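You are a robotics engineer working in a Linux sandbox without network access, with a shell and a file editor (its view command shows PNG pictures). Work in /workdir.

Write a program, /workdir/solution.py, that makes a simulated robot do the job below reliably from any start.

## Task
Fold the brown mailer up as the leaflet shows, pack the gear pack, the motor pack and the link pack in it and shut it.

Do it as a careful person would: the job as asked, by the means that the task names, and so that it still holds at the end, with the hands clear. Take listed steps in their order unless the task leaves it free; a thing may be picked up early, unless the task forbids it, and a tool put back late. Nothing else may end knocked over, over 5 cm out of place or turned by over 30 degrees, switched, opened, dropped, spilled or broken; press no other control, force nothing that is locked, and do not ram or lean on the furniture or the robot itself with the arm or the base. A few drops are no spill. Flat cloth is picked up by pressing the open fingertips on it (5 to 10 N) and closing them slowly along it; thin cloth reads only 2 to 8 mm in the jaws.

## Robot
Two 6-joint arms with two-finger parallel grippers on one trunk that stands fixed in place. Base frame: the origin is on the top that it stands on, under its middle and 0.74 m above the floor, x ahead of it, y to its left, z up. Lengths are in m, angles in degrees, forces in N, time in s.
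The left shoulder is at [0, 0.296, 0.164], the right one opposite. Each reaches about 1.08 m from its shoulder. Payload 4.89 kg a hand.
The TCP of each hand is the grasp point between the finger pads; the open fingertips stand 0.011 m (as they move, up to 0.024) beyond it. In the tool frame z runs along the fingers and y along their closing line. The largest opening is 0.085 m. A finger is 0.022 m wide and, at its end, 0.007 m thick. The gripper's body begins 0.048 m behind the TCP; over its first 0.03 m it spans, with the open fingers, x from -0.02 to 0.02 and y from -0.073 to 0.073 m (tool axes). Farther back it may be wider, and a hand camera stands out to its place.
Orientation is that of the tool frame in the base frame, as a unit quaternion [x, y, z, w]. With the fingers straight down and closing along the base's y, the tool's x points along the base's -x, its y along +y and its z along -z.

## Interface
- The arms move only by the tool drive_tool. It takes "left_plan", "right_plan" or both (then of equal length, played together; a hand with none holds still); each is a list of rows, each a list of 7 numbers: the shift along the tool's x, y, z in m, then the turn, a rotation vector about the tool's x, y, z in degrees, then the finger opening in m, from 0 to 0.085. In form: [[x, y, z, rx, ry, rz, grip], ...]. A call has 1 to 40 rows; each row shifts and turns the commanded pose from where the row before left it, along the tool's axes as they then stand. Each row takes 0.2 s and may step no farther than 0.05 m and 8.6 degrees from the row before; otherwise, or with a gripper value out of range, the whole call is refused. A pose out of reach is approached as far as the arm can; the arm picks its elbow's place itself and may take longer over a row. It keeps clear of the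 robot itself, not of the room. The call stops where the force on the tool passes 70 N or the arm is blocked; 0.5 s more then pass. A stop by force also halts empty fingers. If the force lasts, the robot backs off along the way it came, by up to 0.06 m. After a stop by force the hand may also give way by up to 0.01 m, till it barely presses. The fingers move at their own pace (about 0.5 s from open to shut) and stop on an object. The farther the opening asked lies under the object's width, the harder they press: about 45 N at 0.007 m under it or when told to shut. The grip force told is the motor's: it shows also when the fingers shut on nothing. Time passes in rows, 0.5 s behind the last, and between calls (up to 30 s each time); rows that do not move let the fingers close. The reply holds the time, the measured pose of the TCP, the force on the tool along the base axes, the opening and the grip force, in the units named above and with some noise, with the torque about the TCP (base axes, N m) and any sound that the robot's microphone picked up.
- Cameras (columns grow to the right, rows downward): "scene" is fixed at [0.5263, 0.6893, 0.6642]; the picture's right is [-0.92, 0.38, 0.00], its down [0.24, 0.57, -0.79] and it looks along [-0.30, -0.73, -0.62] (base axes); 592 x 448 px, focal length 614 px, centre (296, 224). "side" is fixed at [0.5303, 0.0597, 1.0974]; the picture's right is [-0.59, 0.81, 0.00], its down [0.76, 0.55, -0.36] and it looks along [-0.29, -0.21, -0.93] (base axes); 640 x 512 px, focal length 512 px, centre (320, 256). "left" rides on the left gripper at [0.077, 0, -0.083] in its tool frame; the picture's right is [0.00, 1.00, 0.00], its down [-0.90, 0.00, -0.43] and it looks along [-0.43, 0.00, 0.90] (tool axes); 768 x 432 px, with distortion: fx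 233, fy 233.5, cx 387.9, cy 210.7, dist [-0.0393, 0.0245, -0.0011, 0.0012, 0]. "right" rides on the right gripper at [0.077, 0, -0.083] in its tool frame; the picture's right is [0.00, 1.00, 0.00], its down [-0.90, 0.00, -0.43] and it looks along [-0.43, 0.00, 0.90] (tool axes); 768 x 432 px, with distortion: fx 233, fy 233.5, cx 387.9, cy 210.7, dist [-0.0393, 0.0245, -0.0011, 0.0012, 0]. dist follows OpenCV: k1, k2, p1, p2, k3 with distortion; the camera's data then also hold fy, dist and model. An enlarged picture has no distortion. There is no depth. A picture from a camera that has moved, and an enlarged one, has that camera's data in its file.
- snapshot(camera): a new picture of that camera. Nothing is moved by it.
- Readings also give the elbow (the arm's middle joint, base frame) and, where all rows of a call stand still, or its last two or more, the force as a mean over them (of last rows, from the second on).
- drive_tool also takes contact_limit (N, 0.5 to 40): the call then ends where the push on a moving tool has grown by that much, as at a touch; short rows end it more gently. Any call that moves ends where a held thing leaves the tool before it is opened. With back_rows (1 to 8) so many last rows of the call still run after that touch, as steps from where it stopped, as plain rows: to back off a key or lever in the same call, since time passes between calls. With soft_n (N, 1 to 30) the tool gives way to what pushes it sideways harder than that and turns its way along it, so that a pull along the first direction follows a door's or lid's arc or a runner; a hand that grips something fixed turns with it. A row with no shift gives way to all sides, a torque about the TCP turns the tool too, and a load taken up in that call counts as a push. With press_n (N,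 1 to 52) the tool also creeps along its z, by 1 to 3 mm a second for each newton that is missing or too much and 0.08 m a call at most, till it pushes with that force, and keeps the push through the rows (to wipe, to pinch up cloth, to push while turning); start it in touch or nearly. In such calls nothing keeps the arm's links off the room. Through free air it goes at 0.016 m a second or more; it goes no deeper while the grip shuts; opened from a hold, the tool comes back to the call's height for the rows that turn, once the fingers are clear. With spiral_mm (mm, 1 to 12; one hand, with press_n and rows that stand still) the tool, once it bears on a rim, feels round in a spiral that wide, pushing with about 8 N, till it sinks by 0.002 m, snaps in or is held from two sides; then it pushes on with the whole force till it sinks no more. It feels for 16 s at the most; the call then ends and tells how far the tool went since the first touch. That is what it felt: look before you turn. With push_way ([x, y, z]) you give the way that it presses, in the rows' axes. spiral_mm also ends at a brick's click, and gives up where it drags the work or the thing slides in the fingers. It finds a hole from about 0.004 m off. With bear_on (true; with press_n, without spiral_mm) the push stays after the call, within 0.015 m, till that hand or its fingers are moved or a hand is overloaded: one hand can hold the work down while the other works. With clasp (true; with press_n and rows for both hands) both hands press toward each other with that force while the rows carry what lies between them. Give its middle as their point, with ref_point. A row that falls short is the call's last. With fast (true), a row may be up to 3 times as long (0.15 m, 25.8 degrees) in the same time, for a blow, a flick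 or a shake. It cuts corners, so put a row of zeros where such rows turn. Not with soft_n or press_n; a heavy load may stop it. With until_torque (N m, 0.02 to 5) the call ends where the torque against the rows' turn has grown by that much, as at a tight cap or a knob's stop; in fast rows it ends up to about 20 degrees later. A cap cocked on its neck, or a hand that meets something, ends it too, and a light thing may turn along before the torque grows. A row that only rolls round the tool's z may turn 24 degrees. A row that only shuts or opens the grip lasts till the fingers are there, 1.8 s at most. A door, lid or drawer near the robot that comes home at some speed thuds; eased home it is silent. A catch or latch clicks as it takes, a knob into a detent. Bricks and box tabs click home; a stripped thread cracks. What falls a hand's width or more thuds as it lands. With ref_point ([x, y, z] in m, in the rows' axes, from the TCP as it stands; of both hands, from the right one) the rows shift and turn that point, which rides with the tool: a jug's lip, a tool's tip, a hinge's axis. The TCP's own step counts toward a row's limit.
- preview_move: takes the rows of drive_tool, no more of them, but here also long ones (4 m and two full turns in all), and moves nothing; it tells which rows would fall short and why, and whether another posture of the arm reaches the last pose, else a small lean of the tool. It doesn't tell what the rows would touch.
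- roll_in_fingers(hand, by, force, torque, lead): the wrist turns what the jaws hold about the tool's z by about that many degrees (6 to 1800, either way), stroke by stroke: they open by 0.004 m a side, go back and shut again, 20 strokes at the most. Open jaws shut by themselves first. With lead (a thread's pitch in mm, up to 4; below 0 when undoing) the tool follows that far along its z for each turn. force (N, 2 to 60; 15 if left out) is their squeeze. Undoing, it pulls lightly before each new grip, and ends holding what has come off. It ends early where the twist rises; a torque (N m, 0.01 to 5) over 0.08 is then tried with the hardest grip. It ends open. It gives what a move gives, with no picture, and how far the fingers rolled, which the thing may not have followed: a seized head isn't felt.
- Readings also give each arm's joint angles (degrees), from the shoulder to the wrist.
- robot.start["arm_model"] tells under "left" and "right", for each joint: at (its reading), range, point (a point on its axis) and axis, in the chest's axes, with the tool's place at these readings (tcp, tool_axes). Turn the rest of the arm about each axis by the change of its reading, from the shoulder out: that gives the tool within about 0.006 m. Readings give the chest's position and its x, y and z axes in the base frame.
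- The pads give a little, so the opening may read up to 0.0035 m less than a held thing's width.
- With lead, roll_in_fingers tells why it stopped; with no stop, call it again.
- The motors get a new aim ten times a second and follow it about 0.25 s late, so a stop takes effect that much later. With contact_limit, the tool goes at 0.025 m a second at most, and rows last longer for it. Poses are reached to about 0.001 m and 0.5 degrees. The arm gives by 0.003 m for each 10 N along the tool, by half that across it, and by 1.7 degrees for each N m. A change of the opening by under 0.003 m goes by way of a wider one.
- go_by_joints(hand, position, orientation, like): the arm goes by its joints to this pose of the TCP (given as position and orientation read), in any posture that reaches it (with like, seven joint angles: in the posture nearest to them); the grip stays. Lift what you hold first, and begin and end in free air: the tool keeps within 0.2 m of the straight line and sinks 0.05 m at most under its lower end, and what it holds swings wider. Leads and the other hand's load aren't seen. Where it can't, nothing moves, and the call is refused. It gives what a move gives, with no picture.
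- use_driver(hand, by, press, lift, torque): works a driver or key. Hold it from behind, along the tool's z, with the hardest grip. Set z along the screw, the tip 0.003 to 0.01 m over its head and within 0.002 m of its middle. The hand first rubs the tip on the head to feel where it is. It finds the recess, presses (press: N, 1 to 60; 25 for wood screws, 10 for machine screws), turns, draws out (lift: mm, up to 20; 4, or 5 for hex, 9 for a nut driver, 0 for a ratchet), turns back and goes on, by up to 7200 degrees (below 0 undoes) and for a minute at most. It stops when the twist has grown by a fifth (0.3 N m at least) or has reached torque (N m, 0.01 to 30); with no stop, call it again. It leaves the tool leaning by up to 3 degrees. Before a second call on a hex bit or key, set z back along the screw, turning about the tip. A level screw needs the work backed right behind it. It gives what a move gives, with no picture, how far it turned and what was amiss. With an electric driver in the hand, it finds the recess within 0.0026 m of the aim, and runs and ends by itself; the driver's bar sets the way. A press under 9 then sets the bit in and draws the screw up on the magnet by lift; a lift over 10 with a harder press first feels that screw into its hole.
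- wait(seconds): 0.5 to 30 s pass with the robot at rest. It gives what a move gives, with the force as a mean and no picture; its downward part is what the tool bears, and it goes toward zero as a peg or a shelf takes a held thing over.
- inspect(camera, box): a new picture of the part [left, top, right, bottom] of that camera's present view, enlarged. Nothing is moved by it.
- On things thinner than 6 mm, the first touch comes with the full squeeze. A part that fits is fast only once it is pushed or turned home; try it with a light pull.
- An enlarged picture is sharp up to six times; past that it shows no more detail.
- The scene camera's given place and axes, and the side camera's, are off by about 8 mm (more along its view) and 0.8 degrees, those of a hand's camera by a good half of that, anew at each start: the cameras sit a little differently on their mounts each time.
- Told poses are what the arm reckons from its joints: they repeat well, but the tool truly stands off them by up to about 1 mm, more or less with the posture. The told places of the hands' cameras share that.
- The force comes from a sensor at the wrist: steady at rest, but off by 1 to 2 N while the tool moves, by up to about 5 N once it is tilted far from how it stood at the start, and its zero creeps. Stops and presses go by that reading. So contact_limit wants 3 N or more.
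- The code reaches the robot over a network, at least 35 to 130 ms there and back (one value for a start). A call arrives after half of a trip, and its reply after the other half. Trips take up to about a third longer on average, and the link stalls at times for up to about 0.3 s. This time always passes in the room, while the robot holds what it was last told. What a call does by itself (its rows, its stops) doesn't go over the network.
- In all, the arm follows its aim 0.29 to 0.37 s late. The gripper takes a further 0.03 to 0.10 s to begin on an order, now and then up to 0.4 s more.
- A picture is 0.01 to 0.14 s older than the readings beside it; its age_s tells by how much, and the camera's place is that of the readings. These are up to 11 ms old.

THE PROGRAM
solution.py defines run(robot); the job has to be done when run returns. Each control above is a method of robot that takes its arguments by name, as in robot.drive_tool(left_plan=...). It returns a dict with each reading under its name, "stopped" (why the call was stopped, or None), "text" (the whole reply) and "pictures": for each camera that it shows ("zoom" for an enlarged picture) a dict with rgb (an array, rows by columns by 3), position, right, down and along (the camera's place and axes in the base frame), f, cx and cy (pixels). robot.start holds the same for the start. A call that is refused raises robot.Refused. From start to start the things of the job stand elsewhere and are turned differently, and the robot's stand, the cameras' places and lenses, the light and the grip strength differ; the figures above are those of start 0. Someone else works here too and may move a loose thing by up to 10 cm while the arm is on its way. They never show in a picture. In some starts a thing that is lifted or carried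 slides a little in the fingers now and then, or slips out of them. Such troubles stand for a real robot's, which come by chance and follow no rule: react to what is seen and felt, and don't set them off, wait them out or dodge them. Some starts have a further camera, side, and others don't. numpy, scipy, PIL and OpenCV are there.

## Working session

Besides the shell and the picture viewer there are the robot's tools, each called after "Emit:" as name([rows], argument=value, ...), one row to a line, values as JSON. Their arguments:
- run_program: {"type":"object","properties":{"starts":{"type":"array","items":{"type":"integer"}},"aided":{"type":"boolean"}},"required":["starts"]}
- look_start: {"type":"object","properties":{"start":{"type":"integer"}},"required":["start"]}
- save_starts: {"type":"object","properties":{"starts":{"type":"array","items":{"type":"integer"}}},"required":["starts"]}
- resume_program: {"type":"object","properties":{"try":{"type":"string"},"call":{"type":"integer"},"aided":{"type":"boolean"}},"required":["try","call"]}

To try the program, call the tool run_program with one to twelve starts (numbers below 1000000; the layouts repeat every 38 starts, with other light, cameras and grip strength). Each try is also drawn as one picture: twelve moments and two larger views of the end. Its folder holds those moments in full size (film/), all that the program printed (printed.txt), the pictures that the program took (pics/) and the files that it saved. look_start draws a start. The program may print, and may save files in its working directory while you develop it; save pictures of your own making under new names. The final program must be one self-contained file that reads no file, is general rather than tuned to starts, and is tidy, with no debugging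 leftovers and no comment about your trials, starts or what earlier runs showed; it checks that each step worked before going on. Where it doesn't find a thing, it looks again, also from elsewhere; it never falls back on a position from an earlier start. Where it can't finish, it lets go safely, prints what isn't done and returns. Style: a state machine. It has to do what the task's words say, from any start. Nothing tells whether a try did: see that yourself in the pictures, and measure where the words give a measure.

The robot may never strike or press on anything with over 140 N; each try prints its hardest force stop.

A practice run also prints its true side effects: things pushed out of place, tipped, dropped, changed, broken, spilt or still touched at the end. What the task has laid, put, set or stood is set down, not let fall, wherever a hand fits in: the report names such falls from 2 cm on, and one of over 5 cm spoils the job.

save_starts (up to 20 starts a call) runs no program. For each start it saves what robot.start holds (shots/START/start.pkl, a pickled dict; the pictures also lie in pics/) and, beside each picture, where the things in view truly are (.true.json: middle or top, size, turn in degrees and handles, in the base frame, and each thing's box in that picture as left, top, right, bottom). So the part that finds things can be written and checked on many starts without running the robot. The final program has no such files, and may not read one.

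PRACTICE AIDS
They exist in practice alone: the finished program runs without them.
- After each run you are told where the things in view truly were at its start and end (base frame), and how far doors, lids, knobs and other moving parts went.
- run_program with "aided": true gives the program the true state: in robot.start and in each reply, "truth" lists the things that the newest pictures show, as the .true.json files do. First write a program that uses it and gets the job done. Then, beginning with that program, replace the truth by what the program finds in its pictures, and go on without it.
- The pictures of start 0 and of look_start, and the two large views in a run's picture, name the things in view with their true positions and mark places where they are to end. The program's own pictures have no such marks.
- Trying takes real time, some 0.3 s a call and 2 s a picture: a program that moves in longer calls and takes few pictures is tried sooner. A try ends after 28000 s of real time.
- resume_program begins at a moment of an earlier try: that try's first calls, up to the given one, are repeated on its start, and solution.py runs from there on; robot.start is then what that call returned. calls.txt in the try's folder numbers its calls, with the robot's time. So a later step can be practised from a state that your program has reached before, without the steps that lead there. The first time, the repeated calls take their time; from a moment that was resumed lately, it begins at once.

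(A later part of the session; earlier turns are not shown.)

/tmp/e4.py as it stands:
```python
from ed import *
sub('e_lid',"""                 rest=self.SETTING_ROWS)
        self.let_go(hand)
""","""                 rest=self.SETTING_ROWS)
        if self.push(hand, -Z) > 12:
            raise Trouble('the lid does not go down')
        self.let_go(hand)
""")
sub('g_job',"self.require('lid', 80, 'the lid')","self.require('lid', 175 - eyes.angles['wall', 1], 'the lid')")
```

```bash
cd /workdir && cat dev/parts/g_job.py dev/parts/f_packs.py
```

```text
# ---------------------------------------------------------------- the job

class State(Enum):
    SURVEY = 'finding the mailer and the packs'
    FRONT_WALL = 'raising the front wall'
    BACK_WALL = 'raising the back wall'
    RIGHT_EARS = 'folding the right ears in'
    LEFT_EARS = 'folding the left ears in'
    LEFT_OUTER = 'raising the left side wall'
    RIGHT_OUTER = 'raising the right side wall'
    RIGHT_INNER = 'rolling the right inner wall over'
    LEFT_INNER = 'rolling the left inner wall over'
    GEAR = 'packing the gear pack'
    LINK = 'packing the link pack'
    MOTOR = 'packing the motor pack'
    LID = 'raising the lid'
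    RIGHT_WING = 'folding the right wing in'
    LEFT_WING = 'folding the left wing in'
    SHUT = 'tucking the lid in'
    DONE = 'done'


def walls_bent(end):
    return [Bend(('wall', end), 86 - 4 * end, 75 - 5 * end), *[Bend('lid', -42)] * (end > 0),
            *[Bend(('ear', side, end), -40) for side in SIGNS]]


def ears_bent(side):
    return [Bend(('ear', side, end), 85, 50) for end in SIGNS]


def strip_raised(side):
    return [Bend(('outer', side), 45, 20), Bend(('ridge', side), 7), Bend(('inner', side), 22)]


def strip_rolled(side):
    return [Bend(('outer', side), LATCHED, LATCHED), Bend(('ridge', side), LATCHED), Bend(('inner', side), LATCHED)]


class Job:
    """Each state does one step and checks it. Success leads to the next state, trouble to another try."""

    TRIES = 6

    def __init__(self, robot):
        self.rig = Rig(robot)
        self.eyes = Eyes(self.rig)
        self.folder = Closer(self.rig, self.eyes)
        self.packer = Packer(self.rig, self.eyes)
        self.fillings, self.tuck_creased = {}, False
        # For each state: its step, the creases as that should leave them, and the next state.
        self.states = {
            State.SURVEY: (self.survey, [], State.FRONT_WALL),
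            State.FRONT_WALL: (self.front_wall, walls_bent(-1), State.BACK_WALL),
            State.BACK_WALL: (self.back_wall, walls_bent(1), State.RIGHT_EARS),
            State.RIGHT_EARS: (partial(self.ears, 1), ears_bent(1), State.LEFT_EARS),
            State.LEFT_EARS: (partial(self.ears, -1), ears_bent(-1), State.LEFT_OUTER),
            State.LEFT_OUTER: (partial(self.outer_wall, -1), strip_raised(-1), State.RIGHT_OUTER),
            State.RIGHT_OUTER: (partial(self.outer_wall, 1), strip_raised(1), State.RIGHT_INNER),
            State.RIGHT_INNER: (partial(self.inner_wall, 1), strip_rolled(1), State.LEFT_INNER),
            State.LEFT_INNER: (partial(self.inner_wall, -1), strip_rolled(-1), State.GEAR),
            State.GEAR: (partial(self.pack, 'gear'), [], State.LINK),
            State.LINK: (partial(self.pack, 'link'), [], State.MOTOR),
            State.MOTOR: (partial(self.pack, 'motor'), [], State.LID),
            State.LID: (self.lid, [Bend('lid', 5, -18)], State.RIGHT_WING),
            State.RIGHT_WING: (partial(self.wing, 1), [Bend(('wing', 1), 92, 65)], State.LEFT_WING),
            State.LEFT_WING: (partial(self.wing, -1), [Bend(('wing', -1), 92, 65)], State.SHUT),
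            State.SHUT: (self.shut, [Bend('lid', 90, 83), Bend('tuck', 90, 75)], State.DONE)}

    def run(self, state=State.SURVEY):
        failures = 0
        while state is not State.DONE:
            step, bends, following = self.states[state]
            try:
                if not failures or not bends or self.flaw(bends):
                    self.fetch_back()
                    step()
                    flaw = bends and self.flaw(bends)
                    if flaw:
                        raise Trouble(flaw)
                state, failures, self.rig.clicks = following, 0, 0
            except Trouble as trouble:
                print(f'Trouble with {state.value}: {trouble}')
                failures += 1
                self.withdraw()
                if failures == self.TRIES:
                    left = list(State)[list(State).index(state):-1]
                    print('Not done:', ', '.join(state.value for state in left))
                    return
        print('The mailer is folded, packed and shut.')

    def flaw(self, bends):
        """Look at the mailer, and tell which crease is not bent far enough, if any."""
        if bends[0].least == LATCHED and not self.rig.clicks:
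            self.eyes.watch(*[bend._replace(expected=LATCHED / 2) for bend in bends])
            return 'the tabs have not clicked home'
        self.eyes.watch(*bends)
        for crease, _, least in bends:
            if self.eyes.angles[crease] < least:
                return f'a crease stands at only {self.eyes.angles[crease]:.0f} degrees'
        return None

    def fetch_back(self):
        """Slide the open mailer back to where the arms have room, should it have crept away."""
        if self.eyes.angles['wall', 1] > 60 and self.eyes.angles['lid'] < -20 and self.folder.out_of_place():
            self.folder.slide()
            self.folder.release('right')
            self.eyes.watch()

    def withdraw(self):
        """Set down what is held, let go of the mailer and lift both hands clear."""
        rig, folder, packer = self.rig, self.folder, self.packer
        if packer.held:
            grasp, place = packer.held
            if rig.pose(grasp.hand).grip > grasp.width - 4.5:
                with suppress(Trouble):
                    packer.put(place)
            packer.held = None
            rig.loaded.clear()
        for hand in sorted(HANDS, key=lambda hand: rig.force(hand)[2]):
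            pose = rig.pose(hand)
            with suppress(Trouble):
                if pose.R[0, 2] < -0.8 and self.eyes.box.tip(pose)[1] > 0 and pose.p[2] < 130:
                    folder.leave_back(-FLANK[hand])
                folder.release(hand, min(pose.grip + 14, 85), 220)

    def survey(self):
        self.eyes.survey()
        if self.eyes.edge == np.inf:
            self.folder = TightCloser(self.rig, self.eyes)

    def clear_way(self):
        """Park the packs that the mailer or the hands would run into."""
        eyes, packer, swept = self.eyes, self.packer, self.folder.sweep()
        free = Clearance(swept)
        for name, size in PACKS.items():
            for _ in range(self.TRIES):
                if not eyes.packs[name]:
                    eyes.search(name)
                if free(eyes.packs[name].to_base(block(size))) > 10:
                    break
                self.park(name, swept)
            else:
                raise Trouble(f'the {name} pack is still in the way')

    def park(self, name, solids):
        """Move a pack to a place where it is easy to take, clear of the solids."""
        eyes, packer = self.eyes, self.packer
        grasp, spot = packer.parking(name, solids) or packer.dragging(name)
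        if not packer.approach(name, grasp):
            return
        if grasp.width:
            packer.pick(name, grasp)
            packer.put(spot)
        else:
            packer.drag(name, grasp, spot)
        eyes.packs[name] = find_pack(eyes.look(grasp.hand), name, eyes.table())

    def front_wall(self):
        self.clear_way()
        self.eyes.watch()
        self.folder.raise_front()

    def back_wall(self):
        self.folder.raise_back()

    def ears(self, side):
        folder = self.folder
        folder.hold_floor(-side)
        for end in (-1, 1):
            if self.eyes.angles['ear', side, end] < 50:
                folder.fold_ear(side, end)
        folder.let_go(folder.hand(-side))

    def outer_wall(self, side):
        folder = self.folder
        folder.crease_flap(folder.hand(side), vec(side * 259, 10, 0), -side * X, (side * 150, 0, CARD))
        folder.hold_floor(-side)
        folder.raise_side(side)
        folder.let_go(folder.hand(-side))

    def inner_wall(self, side):
        folder = self.folder
        hold = folder.hold_ridge if self.eyes.angles['outer', -side] == LATCHED else folder.hold_ears
        hold(-side)
        try:
            folder.roll_side(side)
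            folder.let_go(folder.hand(-side), 170)
            folder.seat_side(side)
        except Trouble:
            folder.let_go(folder.hand(-side))
            hold(-side)
            folder.unroll_side(side)
            raise
        folder.leave_side(side)

    def pack(self, name):
        eyes, packer = self.eyes, self.packer
        if name in self.fillings:
            eyes.watch()
        if name in self.fillings or not eyes.contents:
            eyes.look_in('right')
        before = self.fillings.setdefault(name, eyes.filling(name))
        for _ in range(2 * self.TRIES):
            if eyes.filling(name) > before + 0.25:
                self.tidy()
                return
            if not eyes.packs[name]:
                eyes.search(name)
            grasp = next((grasp for grasp in packer.grasps(name, eyes.packs[name]) if grasp.fits_in), None)
            if not grasp:
                self.park(name, [eyes.box.to_base(block((400, 340, 0)))])
            elif packer.approach(name, grasp):
                packer.pick(name, grasp)
                packer.stow(*packer.berth(name))
                eyes.look_in(grasp.hand)
        raise Trouble(f'the {name} pack is not in the mailer')

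    def tidy(self):
        """Draw the packs off the walls, should one have slid against them."""
        eyes, folder = self.eyes, self.folder
        for _, (point, way) in zip(range(self.TRIES), iter(self.packer.stray, None)):
            side = 1 if point[0] > 0 else -1
            eyes.watch()
            folder.hold_ridge(-side)
            self.packer.nudge(folder.hand(side), point, way)
            folder.let_go(folder.hand(-side))
            eyes.look_in(folder.hand(side))

    def lid(self):
        self.eyes.watch()
        self.folder.raise_lid(1)

    def wing(self, side):
        folder = self.folder
        folder.hold_lid(-side)
        folder.fold_wing(side)
        folder.release(folder.hand(-side), 40, 320)

    def shut(self):
        folder = self.folder
        folder.back_stop(-1)
        if not self.tuck_creased:
            folder.hold_lid(1, 20, 36)
            self.tuck_creased = True
            folder.fold_tuck(1)
        folder.shut(1)
        folder.leave_back(-1)


# ---------------------------------------------------------------- the packs

class Grasp(namedtuple('Grasp', 'hand camera lean width')):
    """A hold on a pack, with `camera` and `lean` in the pack's frame. With no width it is a touch on its top."""

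    @property
    def tilt(self):
        return np.linalg.norm(self.lean)

    def pose(self, place):
        height = (2 if self.width else 16) + 11 * sin(self.tilt)
        return place.pose(height * Z, self.camera, self.width, self.lean[:2])

    def hover(self, place):
        pose = self.pose(place)
        return shifted(pose, 35 * Z - 60 * pose.R[:, 2])._replace(grip=85)

    def fingers(self, place):
        """The points on the table that the open fingers reach out to."""
        return place.to_base([along * self.camera + finger * (self.width / 2 + 20) * np.cross(Z, self.camera)
                              for along in (-14, 14) for finger in SIGNS])

    def body(self, place):
        """Points round the hand and its camera."""
        pose = self.pose(place)
        return np.vstack([*gripper_shape(pose), pose.p + pose.R @ (100, 0, -96)])

    def key(self, name):
        return name, self.hand, *self.lean, *self.camera

    @property
    def fits_in(self):
        """Whether the hand can go into the mailer with this hold."""
        return self.tilt <= 20 and self.camera[0] != 0


class Clearance:
    """How far points on the table are from the nearest of some solids."""

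    def __init__(self, solids):
        free = np.ones((600, 600), np.uint8)
        for solid in solids:
            cv2.fillConvexPoly(free, cv2.convexHull(self.cells(solid)), 0)
        self.gap = 3 * cv2.distanceTransform(free, cv2.DIST_L2, 5).clip(0, 600)

    @staticmethod
    def cells(points):
        return np.clip(points[:, :2] / 3 + 300.5, 0, 599).astype(np.int32)

    def __call__(self, points):
        return self.gap[tuple(self.cells(points).T[::-1])].min()


class Packer:
    """Picks packs up and sets them down, on the table or in the mailer."""

    CARRY_HEIGHT = 135
    # Where the packs lie along the mailer: side by side, clear of the lid's wings.
    BERTHS = {'gear': 52, 'link': -56, 'motor': -3.5}

    def __init__(self, rig, eyes):
        self.rig, self.eyes = rig, eyes
        self.held, self.failed = None, set()
        self.resting = {hand: arm.links(arm.inverse(rest_pose(hand))) for hand, arm in rig.arms.items()}

    def reaches(self, grasp, place):
        arm, hover, joints = self.rig.arms[grasp.hand], grasp.hover(place), None
        for pose in (grasp.pose(place), hover, shifted(hover, max(self.CARRY_HEIGHT - hover.p[2], 0) * Z)):
            joints = arm.inverse(pose, joints)
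            if arm.room(joints, min(pose.grip + 20, 85)) < arm.ROOM:
                return False
            links = arm.links(joints)
            if links[8][0][2] < 40 or min(segment_gap(a, b) for a in links[2:]
                                          for b in self.resting[other(grasp.hand)]) < arm.ROOM + 12:
                return False
        return True

    def neighbours(self, name):
        return [place.to_base(block(PACKS[pack])) for pack, place in self.eyes.packs.items() if place and pack != name]

    def panels(self, height):
        """The panels of the mailer that stand higher than this."""
        return [self.eyes.box.to_base(panel) for panel in mailer_shape(self.eyes.angles) if max(panel[:, 2]) > height]

    def grasps(self, name, place):
        """The holds that reach a pack, the more upright ones and those of the nearer hand first."""
        length, width, _ = PACKS[name]
        holds = [Grasp(hand, sign * way, sign * tilt * way, across) for way, across in ((X, width), (Y, length))
                 for hand, sign, tilt in product(HANDS, SIGNS, range(-60, 61, 10)) if across < 75]
        holds.sort(key=lambda hold: abs(hold.lean @ hold.camera + 2) + 45 * (hold.width > width)
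                   + 25 * (FLANK[hold.hand] * place.origin[1] < 0))
        free = Clearance(self.neighbours(name))
        return self.feasible(name, place, [hold for hold in holds if free(hold.fingers(place)) > 0])

    def feasible(self, name, place, holds):
        free = Clearance(self.panels(25))
        return (hold for hold in holds
                if hold.key(name) not in self.failed and free(hold.body(place)) > 0 and self.reaches(hold, place))

    def on_table(self, points):
        return np.all(np.abs(points[:, :2]) < (min(self.eyes.edge, 460) - 15, 480))

    def parking(self, name, solids):
        """A hold on a pack, and a place for it on the table that is clear of the solids; or None."""
        place, free, corners = self.eyes.packs[name], Clearance(solids + self.neighbours(name)), block(PACKS[name])
        spots = [Frame(x, y, yaw) for x, y, _ in grid((150, 430), (-450, 451), 25) for yaw in range(0, 360, 45)]
        spots = [spot for spot in spots if free(spot.to_base(corners)) > 24 and self.on_table(spot.to_base(corners))]
        spots.sort(key=lambda spot: np.linalg.norm(spot.origin - place.origin) / 3
                   - min(self.from_feet(spot), 330) - min(free(spot.to_base(corners)), 50))
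        for grasp in self.grasps(name, place):
            near = [spot for spot in spots if FLANK[grasp.hand] * spot.origin[1] > 0]
            far = [spot for spot in spots if FLANK[grasp.hand] * spot.origin[1] < 0]
            for spot in [spot for spot in near[:60] + far[:60] if free(grasp.fingers(spot)) > 6]:
                if self.reaches(grasp, spot):
                    return grasp, spot
        return None

    def from_feet(self, place):
        return min(np.linalg.norm((place.origin - arm.points[0])[:2]) for arm in self.rig.arms.values())

    def dragging(self, name):
        """For a pack that no hold reaches: a touch on it, and a place out in the open to draw it to."""
        place, corners = self.eyes.packs[name], block(PACKS[name])
        free = Clearance(self.neighbours(name) + self.panels(0))
        ways = [rot(Z, angle) @ X for angle in range(0, 360, 30)]
        touches = [Grasp(hand, rot(Z, angle) @ way, tilt * way, 0)
                   for tilt, angle, way, hand in product((20, 35, 50), (90, -90, 180), ways, HANDS)]
        touches = list(self.feasible(name, place, touches))
        spots = [Frame(*(place.origin + 90 * way)[:2], place.yaw) for way in ways
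                 if min(free(place.to_base(corners) + length * way) for length in (30, 60, 90)) > 6]
        for spot in sorted(spots, key=lambda spot: -self.from_feet(spot) - spot.origin[0] / 3)[:4]:
            for touch in touches:
                if self.on_table(spot.to_base(corners / 2)) and self.reaches(touch, spot):
                    return touch, spot
        self.failed.clear()
        raise Trouble(f'there is no way to move the {name} pack')

    def approach(self, name, grasp):
        """Look at a pack from close by; False if it no longer lies where it was."""
        rig, eyes, before = self.rig, self.eyes, self.eyes.packs[name]
        rig.make_way(grasp.hand)
        self.failed.add(grasp.key(name))
        rig.travel({grasp.hand: grasp.hover(before)}, self.CARRY_HEIGHT)
        place = eyes.packs[name] = find_pack(eyes.look(grasp.hand), name, eyes.table())
        return bool(place) and np.linalg.norm(place.origin - before.origin) < 12 and abs(self.align(name, before)) < 10

    def align(self, name, before):
        """Give a pack's frame the heading that is nearer to an earlier one; how far it has turned since."""
        place = self.eyes.packs[name]
        turn = wrap(place.yaw - before.yaw, 180)
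        self.eyes.packs[name] = Frame(*place.origin[:2], before.yaw + turn)
        return turn

    def pick(self, name, grasp):
        rig, hand, place = self.rig, grasp.hand, self.eyes.packs[name]
        pose = grasp.pose(place)._replace(grip=min(grasp.width + 20, 85))
        self.eyes.packs[name] = None
        rig.move(hand, blend(pose, grasp.hover(place), 0.3)._replace(grip=pose.grip), speed=150)
        blocked = rig.move(hand, pose, speed=25, contact_limit=8)
        if not blocked:
            rig.move(hand, pose._replace(grip=grasp.width - 7), rest=1)
        if blocked or abs(rig.pose(hand).grip - grasp.width + 1) > 3.5:
            rig.move(hand, rig.aim[hand]._replace(grip=pose.grip), grasp.hover(place)._replace(grip=pose.grip))
            raise Trouble(f'the fingers did not close on the {name} pack')
        self.held = grasp, place
        self.failed.clear()
        rig.loaded.add(hand)
        rig.move(hand, shifted(rig.aim[hand], 12 * Z), grasp.hover(place)._replace(grip=rig.aim[hand].grip))

    def draw(self, hand, pose, stroke):
        """Feel down toward a pose for a pack's top, and draw the pack along with the fingertips."""
        if self.rig.move(hand, shifted(pose, -8 * Z), speed=10, contact_limit=4):
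            self.rig.press(hand, 8, stroke)

    def drag(self, name, touch, spot):
        rig, hand, pose = self.rig, touch.hand, touch.pose(self.eyes.packs[name])
        rig.move(hand, shifted(pose, 10 * Z), rest=1)
        self.draw(hand, pose, touch.pose(spot).p - pose.p)
        rig.move(hand, shifted(rig.aim[hand], 15 * Z), touch.hover(spot))

    def stray(self):
        """A point on a pack that lies where a wing or the tuck flap comes down, and the way off that wall."""
        for cells, (way, limit) in product(self.eyes.contents.values(), ((X, 91), (-X, 91), (Y, 56))):
            over = cells[cells @ way < -limit]
            if len(over) > 3:
                return cells[np.linalg.norm(cells - over[len(over) // 2], axis=1) < 55].mean(axis=0), way
        return None

    def nudge(self, hand, point, way):
        x, y = np.clip(point[:2], (-75, -42), (75, 42))
        pose = self.eyes.box.pose((x, y, point[2]), -Y, 0, (np.copysign(12, x) - 0.36 * x, 0))
        self.rig.travel({hand: shifted(pose, 65 * Z)}, self.CARRY_HEIGHT)
        self.draw(hand, pose, self.eyes.box.R @ way * 18)
        self.rig.move(hand, shifted(self.rig.aim[hand], 90 * Z))

    def set_down(self, pose, clear, leeway=18):
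        """Lower the pack till it touches or reaches the pose, and open the fingers by `clear` on each side."""
        rig, grasp = self.rig, self.held[0]
        hand, pose = grasp.hand, pose._replace(grip=rig.aim[grasp.hand].grip)
        rig.move(hand, shifted(pose, (leeway + 8) * Z), speed=70)
        if rig.pose(hand).grip < grasp.width - 4.5:
            raise Trouble('the pack has slipped out of the fingers')
        rig.move(hand, pose, speed=15, contact_limit=4)
        if rig.pose(hand).p[2] > pose.p[2] + 7:
            # A pack that has swung in the fingers touches early; in a lighter grip it turns till it lies flat.
            rig.move(hand, pose._replace(grip=grasp.width - 3), speed=15, contact_limit=12)
        if rig.pose(hand).p[2] > pose.p[2] + leeway:
            raise Trouble('something is in the way of the pack')
        rig.loaded.clear()
        self.held = None
        rig.move(hand, shifted(rig.aim[hand], 0.5 * Z)._replace(grip=min(grasp.width + 2 * clear, 85)), rest=1)

    def put(self, spot):
        rig, grasp = self.rig, self.held[0]
        hand, hover = grasp.hand, grasp.hover(spot)
        rig.travel({hand: hover._replace(grip=rig.aim[hand].grip)}, self.CARRY_HEIGHT)
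        self.set_down(shifted(grasp.pose(spot), -2 * Z), 7)
        rig.move(hand, shifted(rig.aim[hand], 12 * Z), hover._replace(grip=rig.aim[hand].grip))

    def berth(self, name):
        """Where along the mailer a pack goes, and whether on top of others: only if no place is free."""
        length, width, _ = PACKS[name]
        taken = np.vstack(list(self.eyes.contents.values()))
        places = [self.BERTHS[name] + shift for shift in sorted(range(-120, 121, 2), key=abs)]
        places = [x for x in places if abs(x) + width / 2 < 85]
        under = np.array([np.all(np.abs(taken[:, :2] - (x, 5)) < (width / 2 + 1, length / 2), axis=1).sum()
                          for x in places])
        return (places[np.argmax(under < 5)], False) if under.min() < 5 else (places[np.argmax(under)], True)

    def stow(self, x, on_top):
        """Lay the pack across the mailer.

        Near a side wall the hand leans inward to clear that. In the middle there is no room for
        the fingers between the packs, so they stop just over the neighbours.
        """
        rig, box, grasp = self.rig, self.eyes.box, self.held[0]
        hand, side = grasp.hand, np.sign(x) * (abs(x) > 30)
        berth = Frame(*box.to_base((x, 5, 0))[:2], box.yaw - 90 * grasp.camera[0])
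        pose = shifted(grasp.pose(berth), (CARD - 2 if side else CARD + 15) * Z)
        pose = box.swung(pose, (x - side * grasp.width / 2, 0, CARD), -14 * side, Y)
        rig.travel({hand: shifted(pose, 95 * Z)._replace(grip=rig.aim[hand].grip)}, self.CARRY_HEIGHT)
        self.set_down(pose, 4, 38 if on_top else 18)
        rig.move(hand, shifted(rig.aim[hand], 110 * Z))
```

```bash
cd /workdir && cat dev/parts/c_sight.py; cat dev/lj.py dev/build dev/e4.py dev/flt
```

```text
# ---------------------------------------------------------------- sight

def grid(xs, ys, spacing, height=0):
    x, y = np.meshgrid(np.arange(*xs, spacing), np.arange(*ys, spacing))
    return np.c_[x.ravel(), y.ravel(), np.full(x.size, height)].astype(float)


class Camera:
    """What has been learnt of a camera: the table's colour in it and the error of its mount."""

    def __init__(self):
        self.white, self.mount = None, np.zeros(6)


class View:
    """One picture. Its colours are log ratios: `warm` is nil on the table, `rosy` on table and card."""

    def __init__(self, picture, camera, hand=None):
        self.camera = camera
        self.position = np.array(picture['position']) * 1000
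        self.axes = np.array([picture[key] for key in ('right', 'down', 'along')])
        self.focal = vec(picture['f'], picture.get('fy') or picture['f'])
        self.centre = vec(picture['cx'], picture['cy']) - 0.5
        self.dist = np.zeros(5) if picture.get('dist') is None else picture['dist']
        rgb = cv2.GaussianBlur(np.asarray(picture['rgb'], np.float32), (0, 0), 0.7)
        self.size = rgb.shape[:2]
        if camera.white is None:
            seen = self.sample(rgb, grid((100, 350), (-460, 460), 10))
            grey = seen[(seen.min(axis=1) > 40) & (seen.min(axis=1) > 0.75 * seen.max(axis=1))]
            camera.white = np.median(grey / grey.mean(axis=1)[:, None], axis=0) if len(grey) else np.ones(3)
        red, green, blue = np.moveaxis(np.log(rgb / camera.white.astype(np.float32) + 4), 2, 0)
        self.warm, self.rosy = red - blue, 0.59 * red + 0.41 * blue - green
        self.lit = red > np.log(62)
        self.hidden = (red < np.log(50)) & (np.abs(self.warm) < 0.3) & (self.rosy < 0.15)
        self.hidden = cv2.morphologyEx(self.hidden.astype(np.uint8), cv2.MORPH_OPEN, np.ones((5, 5))) > 0
        if hand is not None:
            self.hidden |= self.paint(gripper_shape(hand)) > 0

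    def project(self, points):
        """Columns and rows of points in the base frame."""
        mount = self.camera.mount
        seen = ((points - self.position) @ self.axes.T - mount[:3]) @ cv2.Rodrigues(np.radians(mount[3:]))[0]
        x, y = (seen[:, :2] / np.maximum(seen[:, 2:], 1)).T
        r2 = np.minimum(x * x + y * y, 5)
        k1, k2, p1, p2, k3 = self.dist
        swell = 1 + r2 * (k1 + r2 * (k2 + r2 * k3)) + 2 * np.clip(p1 * y + p2 * x, -0.1, 0.1)
        return np.c_[x * swell + p2 * r2, y * swell + p1 * r2] * self.focal + self.centre

    def sample(self, image, points):
        """The values of an image at points in the base frame; zero out of view."""
        column, row = np.rint(self.project(points)).astype(int).T
        inside = (row >= 0) & (row < self.size[0]) & (column >= 0) & (column < self.size[1])
        return (image[row * inside, column * inside].T * inside).T

    def paint(self, solids):
        """The pixels that these convex solids cover."""
        canvas = np.zeros(self.size, np.uint8)
        corners = np.rint(8 * np.clip(self.project(np.vstack(solids)), -3000, 3000)).astype(np.int32)
        for part in np.split(corners, np.cumsum([len(solid) for solid in solids[:-1]], dtype=int)):
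            cv2.fillConvexPoly(canvas, cv2.convexHull(part), 1, shift=3)
        return canvas

    def votes(self, thing):
        """For each pixel: 1 where a thing shows, -1 where it does not and 0 where it could be hidden."""
        if thing == 'mailer':
            shows = (self.warm > 0.3) & (np.abs(self.rosy) < 0.11)
        elif thing == 'gear':
            shows = filled((self.warm < -0.3) & (self.rosy > -0.03 - 0.12 * self.warm ** 2) & (self.rosy < 0.11))
        else:
            weight = np.clip(self.rosy - 0.2, 0, 0.2) * ~self.hidden
            pink = cv2.GaussianBlur((self.rosy - 0.625 * self.warm) * weight, (0, 0), 5) > 0
            hue = {'link': pink, 'motor': ~pink, 'either': True}[thing]
            shows = filled((self.rosy > 0.11) & self.lit & ~self.hidden & hue)
        return np.where(self.hidden, 0, np.where(shows, 1, -1)).astype(np.int8)


def filled(mask):
    """The larger patches of a mask with their hollows filled: a pack's colour runs round a white label."""
    whole = np.zeros(mask.shape, np.uint8)
    for patch in cv2.findContours(mask.astype(np.uint8), cv2.RETR_EXTERNAL, cv2.CHAIN_APPROX_SIMPLE)[0]:
        if cv2.contourArea(patch) > 40:
            cv2.fillConvexPoly(whole, cv2.convexHull(patch), 1)
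    return whole > 0


def gripper_shape(pose):
    """Solids round the fingers and the palm, a little too large."""
    half, reach = pose.grip / 2, finger_reach(pose.grip)
    tip = [(17, half - 6, reach + 7), (17, half + 14, reach + 7),
           (19, half - 6, reach - 42), (19, half + 24, reach - 38)]
    link = [(22, half - 6, reach - 42), (22, half + 36, reach - 42), (24, 80, -70), (24, 4, -72)]
    palm = [(24, 0, -56), (24, 34, -56), (24, 34, -75), (24, 0, -75)]
    return [np.array([(flank * x, finger * y, z) for x, y, z in part for flank in SIGNS]) @ pose.R.T + pose.p
            for part in (tip, link, palm) for finger in SIGNS]


def agreement(polls, frame, shape):
    """The sum of the votes under a shape's outline, over pairs of a view and its votes."""
    solids = [frame.to_base(solid) for solid in shape]
    return sum(cv2.sumElems(view.paint(solids).view(np.int8) * votes)[0] for view, votes in polls)


def climb(polls, frame, shape, steps, radius):
    """Shift and turn a shape, by ever smaller steps, to where it agrees best with the votes."""
    place = vec(*frame.origin[:2], frame.yaw)
    best = agreement(polls, frame, shape)
    for step in steps:
        moved = True
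        while moved:
            moved = False
            for way, sign in product(np.diag((step, step, np.degrees(step / radius))), SIGNS):
                score = agreement(polls, Frame(*place + sign * way), shape)
                if score > best:
                    best, place, moved = score, place + sign * way, True
    return Frame(*place), best


class OutlineFit:
    """Fits the mailer's place, the angles of its creases and the cameras' mounts to its outline."""

    NUMBER, POINT, WAY = rim_points()

    def __init__(self, views, frame, angles, slack, cameras=()):
        self.views, self.angles, self.creases, self.cameras = views, dict(angles), list(slack), cameras
        self.start = np.concatenate([(*frame.origin[:2], frame.yaw), [angles.get(name, 0) for name in slack],
                                     *[camera.mount for camera in cameras]])
        self.spread = np.concatenate([(20, 20, 10), list(slack.values()), *[(6, 6, 6, 1, 1, 1)] * len(cameras)])
        values = self.start.copy()
        for reach in (9, 6, 4, 3, 3):
            self._adopt(values)
            matches = [self._match(view, reach) for view in views]
            miss = self._miss(matches, values)
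            slopes = np.column_stack([(self._miss(matches, values + 0.05 * way) - miss) / 0.05
                                      for way in np.eye(len(values))])
            step = np.zeros(len(values))
            for _ in range(8):
                weights = 0.2 / (1 + ((miss + slopes @ step) / (reach / 5)) ** 2)
                step = np.linalg.solve(slopes.T * weights @ slopes + np.diag(self.spread ** -2.0),
                                       (self.start - values) / self.spread ** 2 - slopes.T * weights @ miss)
            values += step
        self.share = np.sum(np.abs(self._miss(matches, values)) < 1.5) / max(sum(match[-1] for match in matches), 1)

    def _adopt(self, values):
        self.frame = Frame(*values[:3])
        self.angles.update(zip(self.creases, values[3:]))
        for camera, mount in zip(self.cameras, values[3 + len(self.creases):].reshape(-1, 6)):
            camera.mount = mount.copy()
        self.turns, shifts = (np.array(part)[self.NUMBER] for part in zip(*unfold(self.angles)))
        self.points = self.frame.to_base(np.einsum('nij,nj->ni', self.turns, self.POINT) + shifts)

    def _match(self, view, reach):
        """Look across each rim that should stand against the background for the place where the card ends."""
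        faces = self.turns[:, :, 2] @ self.frame.R.T
        skin = faces * CARD / 2 * np.sign(np.sum(faces * (view.position - self.points), axis=1))[:, None]
        at = view.project(self.points + skin)
        way = view.project(self.points + skin + np.einsum('nij,nj->ni', self.turns, self.WAY) @ self.frame.R.T) - at
        out = way[:, ::-1] * (1, -1) / (np.linalg.norm(way, axis=1)[:, None] + 1e-9)

        def across(image, offsets, beyond):
            where = at[:, None] + out[:, None] * np.reshape(offsets, (-1, 1))
            return map_coordinates(image.astype(np.float32), where.T[::-1], order=1, cval=beyond).T

        covered = across(view.paint([self.frame.to_base(solid) for solid in mailer_shape(self.angles)]),
                         (-6, -3.5, 3.5, 6), 0) @ (1, 1, -1, -1)
        out *= np.sign(covered)[:, None]
        offsets = np.arange(-reach - 1.5, reach + 1.6, 0.5)
        due = (np.abs(covered) > 1.9) & (across(view.hidden, offsets, 1).max(axis=1) < 0.5)
        profile = across(np.clip(view.warm, 0, 0.55), offsets, 0)
        drop = profile[:, :-6] - profile[:, 6:]
        peak = np.argmax(drop, axis=1)
        found = due & (drop.max(axis=1) > 0.17) & (peak > 0) & (peak < drop.shape[1] - 1)
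        hump = np.clip(drop - 0.7 * drop.max(axis=1)[:, None], 0, None)
        hump *= np.abs(np.arange(drop.shape[1]) - peak[:, None]) < 5
        edge = at + out * (hump @ offsets[3:-3] / (hump.sum(axis=1) + 1e-9))[:, None]
        return found, skin[found], edge[found], out[found], due.sum()

    def _miss(self, matches, values):
        self._adopt(values)
        return np.concatenate([np.sum((view.project(self.points[found] + skin) - edge) * out, axis=1)
                               for view, (found, skin, edge, out, _) in zip(self.views, matches)])


def find_mailer(views, angles, near=None):
    """The mailer's rough place: sought from `near`, or else all over the table."""
    polls, shape = [(view, view.votes('mailer')) for view in views], mailer_shape(angles)
    if near is None:
        cells = grid((-50, 520), (-500, 500), 10, CARD)
        cells = cells[sum(view.sample(votes, cells) for view, votes in polls) > 0]
        if len(cells) < 100:
            raise Trouble('the mailer is not in sight')
        middle = np.mean([panel.mean(axis=0) for panel in shape], axis=0)
        near = max((Frame(*(cells.mean(axis=0) - rot(Z, yaw) @ middle)[:2], yaw) for yaw in range(-180, 180, 10)),
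                   key=lambda frame: agreement(polls, frame, shape))
    return climb(polls, near, shape, (16, 8, 4, 2), 200)[0]


def find_angles(views, frame, expected, former):
    """The angles, after some creases were moved from `former`: those expected, unless others agree clearly better."""
    polls = [(view, view.votes('mailer')) for view in views]

    def best(angles, changes):
        def score(change):
            doubt = max((100 + abs(angle - angles[crease]) for crease, angle in change.items()), default=0)
            return agreement(polls, frame, mailer_shape(angles | change)) - doubt

        return angles | max([{}, *changes], key=score)

    found = best(expected, [former])
    for crease, was in former.items():
        low, high = sorted((was, expected[crease]))
        found = best(found, [{crease: angle} for angle in np.arange(low - 20, high + 16, 4)
                             if abs(angle - found[crease]) > 17])
    return found


def find_pack(views, name, cells):
    """A pack's place on one of the cells, or None."""
    size = PACKS[name]
    polls, shape = [(view, view.votes(name)) for view in views], [block(size)]
    tally = np.array([view.sample(votes, cells + size[2] * Z) for view, votes in polls])
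    cells = cells[2 * (tally > 0).sum(axis=0) > (tally < 0).sum(axis=0)]
    if len(cells) < 12:
        return None
    close = np.linalg.norm(cells[:, None] - cells, axis=2) < 50
    x, y, _ = cells[close[np.argmax(close.sum(axis=1))]].mean(axis=0)
    frame = max((Frame(x, y, yaw) for yaw in range(0, 180, 10)), key=lambda frame: agreement(polls, frame, shape))
    frame = climb(polls, frame, shape, (6, 3, 1.5, 0.6), 35)[0]
    for view, votes in polls:
        if agreement([(view, votes)], frame, shape) > 0.4 * view.paint([frame.to_base(shape[0])]).sum() > 60:
            return frame
    return None


def find_table_edge(views):
    """How far ahead the table ends; infinite where no edge shows."""
    xs, steps = np.arange(300, 580, 2), []
    cells = grid((300, 580), (-480, 480), 2)
    for view in views:
        clear = view.sample(~view.hidden & (np.abs(view.warm) < 0.25), cells).reshape(-1, len(xs))
        warm = view.sample(view.warm, cells).reshape(-1, len(xs))
        steps.append(np.ma.array(warm[:, 6:] - warm[:, :-6], mask=~(clear[:, 6:] & clear[:, :-6])))
    step = np.convolve(np.ma.median(np.ma.vstack(steps), axis=0).filled(0), np.ones(5) / 5, 'same')
    return xs[np.argmax(step) + 3] if step.max() > 0.04 else np.inf


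class Eyes:
    """Takes the pictures and keeps what they showed: the mailer's place and angles, the packs, the table."""

    # Where the left hand looks from: x, y, z and the bearing of its camera. The right hand mirrors it.
    SURVEY = ((430, 230, 280, 5), (300, 190, 250, 90), (330, 190, 220, 180))
    SEARCH = ((330, 330, 260, 180), (220, 130, 240, 135), (370, 480, 250, 150), (430, 230, 280, 5))
    CELL = 3

    def __init__(self, rig):
        self.rig, self.cameras = rig, defaultdict(Camera)
        self.views, self.box, self.edge = [], None, np.inf
        self.angles, self.packs, self.contents = dict.fromkeys(PANELS, 0), {}, {}

    def look(self, *names):
        return [View(self.rig.robot.snapshot(camera=name)['pictures'][name], self.cameras[name],
                     self.rig.pose(name) if name in HANDS else None) for name in names]

    def look_from(self, x, y, z, camera, hands=HANDS, middle=0):
        """Take pictures from either side of a middle line; where that lies aside, only the farther hand follows it."""
        goals = {hand: ROOM.pose((x, flank * (y + min(flank * middle, 0)), z), rot(Z, flank * camera) @ X, 85)
                 for hand, flank in FLANK.items() if hand in hands}
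        across = [hand for hand in hands if FLANK[hand] * self.rig.aim[hand].p[1] < -120]
        for group in filter(None, (across, hands)):
            self.rig.travel({hand: goals[hand] for hand in group}, max(z, *[self.rig.aim[hand].p[2] for hand in group]))
        return self.look(*hands)

    def survey(self):
        """Find everything. The flat blank, seen from several sides, also tells how the cameras sit."""
        self.views = views = [view for place in self.SURVEY for view in self.look_from(*place)]
        cameras = [self.cameras[hand] for hand in HANDS]
        fit = OutlineFit(views, find_mailer(views, self.angles), self.angles, {}, cameras)
        if fit.share < 0.8:
            self.cameras.clear()
            raise Trouble('the pictures do not agree on where the mailer lies')
        self.box, self.edge = fit.frame, find_table_edge(views)
        self.packs = {name: find_pack(views, name, self.table()) for name in PACKS}

    def table(self):
        """The cells of the table, but for those between the mailer's walls."""
        cells = grid((-80, min(self.edge, 520)), (-660, 660), 5)
        if self.angles['wall', 1] < 45:
            return cells
        return cells[np.any(np.abs(self.box.to_local(cells)[:, :2]) > (HALF_LENGTH, HALF_WIDTH), axis=1)]

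    def watch(self, *bends, hands=HANDS):
        """Look at the mailer from above, after these bends have been made."""
        expected = self.angles | {bend.crease: bend.expected for bend in bends}
        x, y, _ = self.box.origin
        lid_stands = 60 < expected['wall', 1] + expected['lid'] < 150
        place = (x + 45, 215, 290) if lid_stands else (max(x, 315) - 30, 180, 220)
        self.views = self.look_from(*place, 90, hands, np.clip(y, -60, 60))
        fit = self._fit(self.box, expected)
        if fit.share < 0.25:
            fit = self._fit(find_mailer(self.views, expected), expected)
        former = {bend.crease: self.angles[bend.crease] for bend in bends}
        angles = find_angles(self.views, fit.frame, fit.angles, former)
        if angles != fit.angles:
            fit = self._fit(fit.frame, angles)
        if fit.share < 0.45:
            raise Trouble('the mailer does not look as it should')
        self.box, self.angles = fit.frame, fit.angles

    def confirm(self, hand):
        """Make sure that nobody has moved the mailer since the last look."""
        self.views = self.look(hand)
        if not self._fit(self.box, self.angles).frame.near(self.box, 7, 3):
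            raise Trouble('the mailer has been moved')

    def _fit(self, frame, angles):
        """The better of two fits: one from where the mailer was, one from where it seems to be."""
        slack = {name: 6 for name, angle in angles.items()
                 if name != 'floor' and not (name[0] in STRIP and angle in (0, LATCHED))}
        fit, rough = OutlineFit(self.views, frame, angles, slack), find_mailer(self.views, angles, frame)
        if rough.near(fit.frame, 6, 3):
            return fit
        return max(fit, OutlineFit(self.views, rough, angles, slack), key=lambda fit: fit.share)

    def search(self, name):
        """Find a pack on the table, from one place after another."""
        fixed = [camera for camera in self.rig.robot.start['pictures'] if camera not in HANDS]
        rounds = chain((self.look_from(*place) for place in self.SEARCH), map(self.look, fixed))
        for view in chain.from_iterable(rounds):
            self.packs[name] = find_pack([view], name, self.table())
            if self.packs[name]:
                return
        raise Trouble(f'the {name} pack is not in sight')

    def look_in(self, hand):
        """Look straight down into the mailer, and keep the cells of its floor on which packs show.

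        In the shade of the walls, red and pink cannot be told apart.
        """
        self.rig.make_way(hand)
        self.rig.travel({hand: self.box.pose((0, 55, 150), -Y, 85)}, 160)
        view, cells = self.look(hand)[0], grid((-99, 100), (-63, 64), self.CELL, CARD + 16)
        self.contents = {kind: cells[view.sample(view.votes(kind), self.box.to_base(cells)) > 0]
                         for kind in ('gear', 'either')}

    def filling(self, name):
        """How much of the mailer's floor shows a pack's colour, in units of that pack's top."""
        return len(self.contents[name if name == 'gear' else 'either']) * self.CELL ** 2 / PACKS[name][:2].prod()


"""local job: lj.py start [from-state|-] [until-state] ; states cached in /tmp/js"""
import sys,os,pickle; sys.path.insert(0,'/workdir/dev')
from loc import *
start=int(sys.argv[1]); a=sys.argv[2] if len(sys.argv)>2 else '-'; b=sys.argv[3] if len(sys.argv)>3 else None
os.makedirs('/tmp/js',exist_ok=True)
s=Sim(start,edge=float(os.environ.get('EDGE',.364 if start==33 else .7 if start==16 else .464))); memo=None
if a!='-': s.load(f'/tmp/js/{start}_{a}.sim'); memo=pickle.load(open(f'/tmp/js/{start}_{a}.memo','rb'))
spy=Spy(s); spy.after=s.report
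seen={a}
def on_state(m):
    if m['state'] not in seen: seen.add(m['state']); s.save(f"/tmp/js/{start}_{m['state']}.sim"); pickle.dump(m,open(f"/tmp/js/{start}_{m['state']}.memo",'wb'))
if os.environ.get('FILM'): s.film_dt=float(os.environ['FILM']); s.view=eval(os.environ.get('VIEW','(35,30)'))
try: dev_run(s,memo,b,on_state,spy,save=False)
finally: s.sheet()
#!/bin/bash
# dev/build [experiment file]: without one, the final program
cd /workdir
if [ -n "$1" ]; then cat dev/parts/[a-h]_*.py dev/aid.py "$1" > solution.py; else cat dev/parts/*.py > solution.py; fi
python3 -m py_compile solution.py && wc -l solution.py; rm -rf __pycache__
def run(robot):
    try: dev_run(robot)
    finally: quiet()
#!/bin/bash
# keep the telling lines of a local log
awk -v W=${W:-210} '/^Trouble/{n++} n>1{exit} /^ +pk/{ if($0~/WARN|leaflet|table/ || ENVIRON["ALL"]){ if(prev)print substr(prev,1,W); prev=""; gsub(/left /,"l."); gsub(/right /,"r."); sub(/^ +/,"    "); print substr($0,1,2*W)}; next} /^[0-9]/{ if($0~/\| [a-zA-Z]/){print substr($0,1,W); prev=""} else prev=$0; next} {print substr($0,1,W)}'
```

Emit:
look_start(start=16)

```text
t: 0.0
left_position: [0.6425, 0.0798, 0.2439]
left_orientation: [-0.001, 1.0, 0.0, 0.0]
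left_ft_force: [0.0, 0.0, 0.0]
left_ft_torque: [0.0, 0.0, 0.0]
left_width: 0.0853
left_grip_force: 0.1
left_joint angles: [18.8, 24.3, 0.0, 75.4, 99.6, 90.0, 18.9]
left_elbow: [0.223, 0.357, 0.5519]
right_position: [0.619, -0.4161, 0.3359]
right_orientation: [0.0, 1.0, 0.0, 0.0]
right_ft_force: [0.0, 0.0, 0.0]
right_ft_torque: [0.0, 0.0, 0.0]
right_width: 0.0853
right_grip_force: 0.2
right_joint angles: [-13.5, 6.9, 0.0, 84.3, 91.1, 90.0, -13.5]
right_elbow: [0.111, -0.4249, 0.5861]
chest position: [0.0, 0.0001, 0.1639]
chest axes: [[1.0, 0.0, 0.0], [0.0, 1.0, 0.0], [0.0, 0.0, 1.0]]
head pan, tilt: [-1.7, 65.5]
pictures: runs/041_start16/pics/000_scene.png, runs/041_start16/pics/000_right.png, runs/041_start16/pics/000_left.png, runs/041_start16/pics/000_side.png
```

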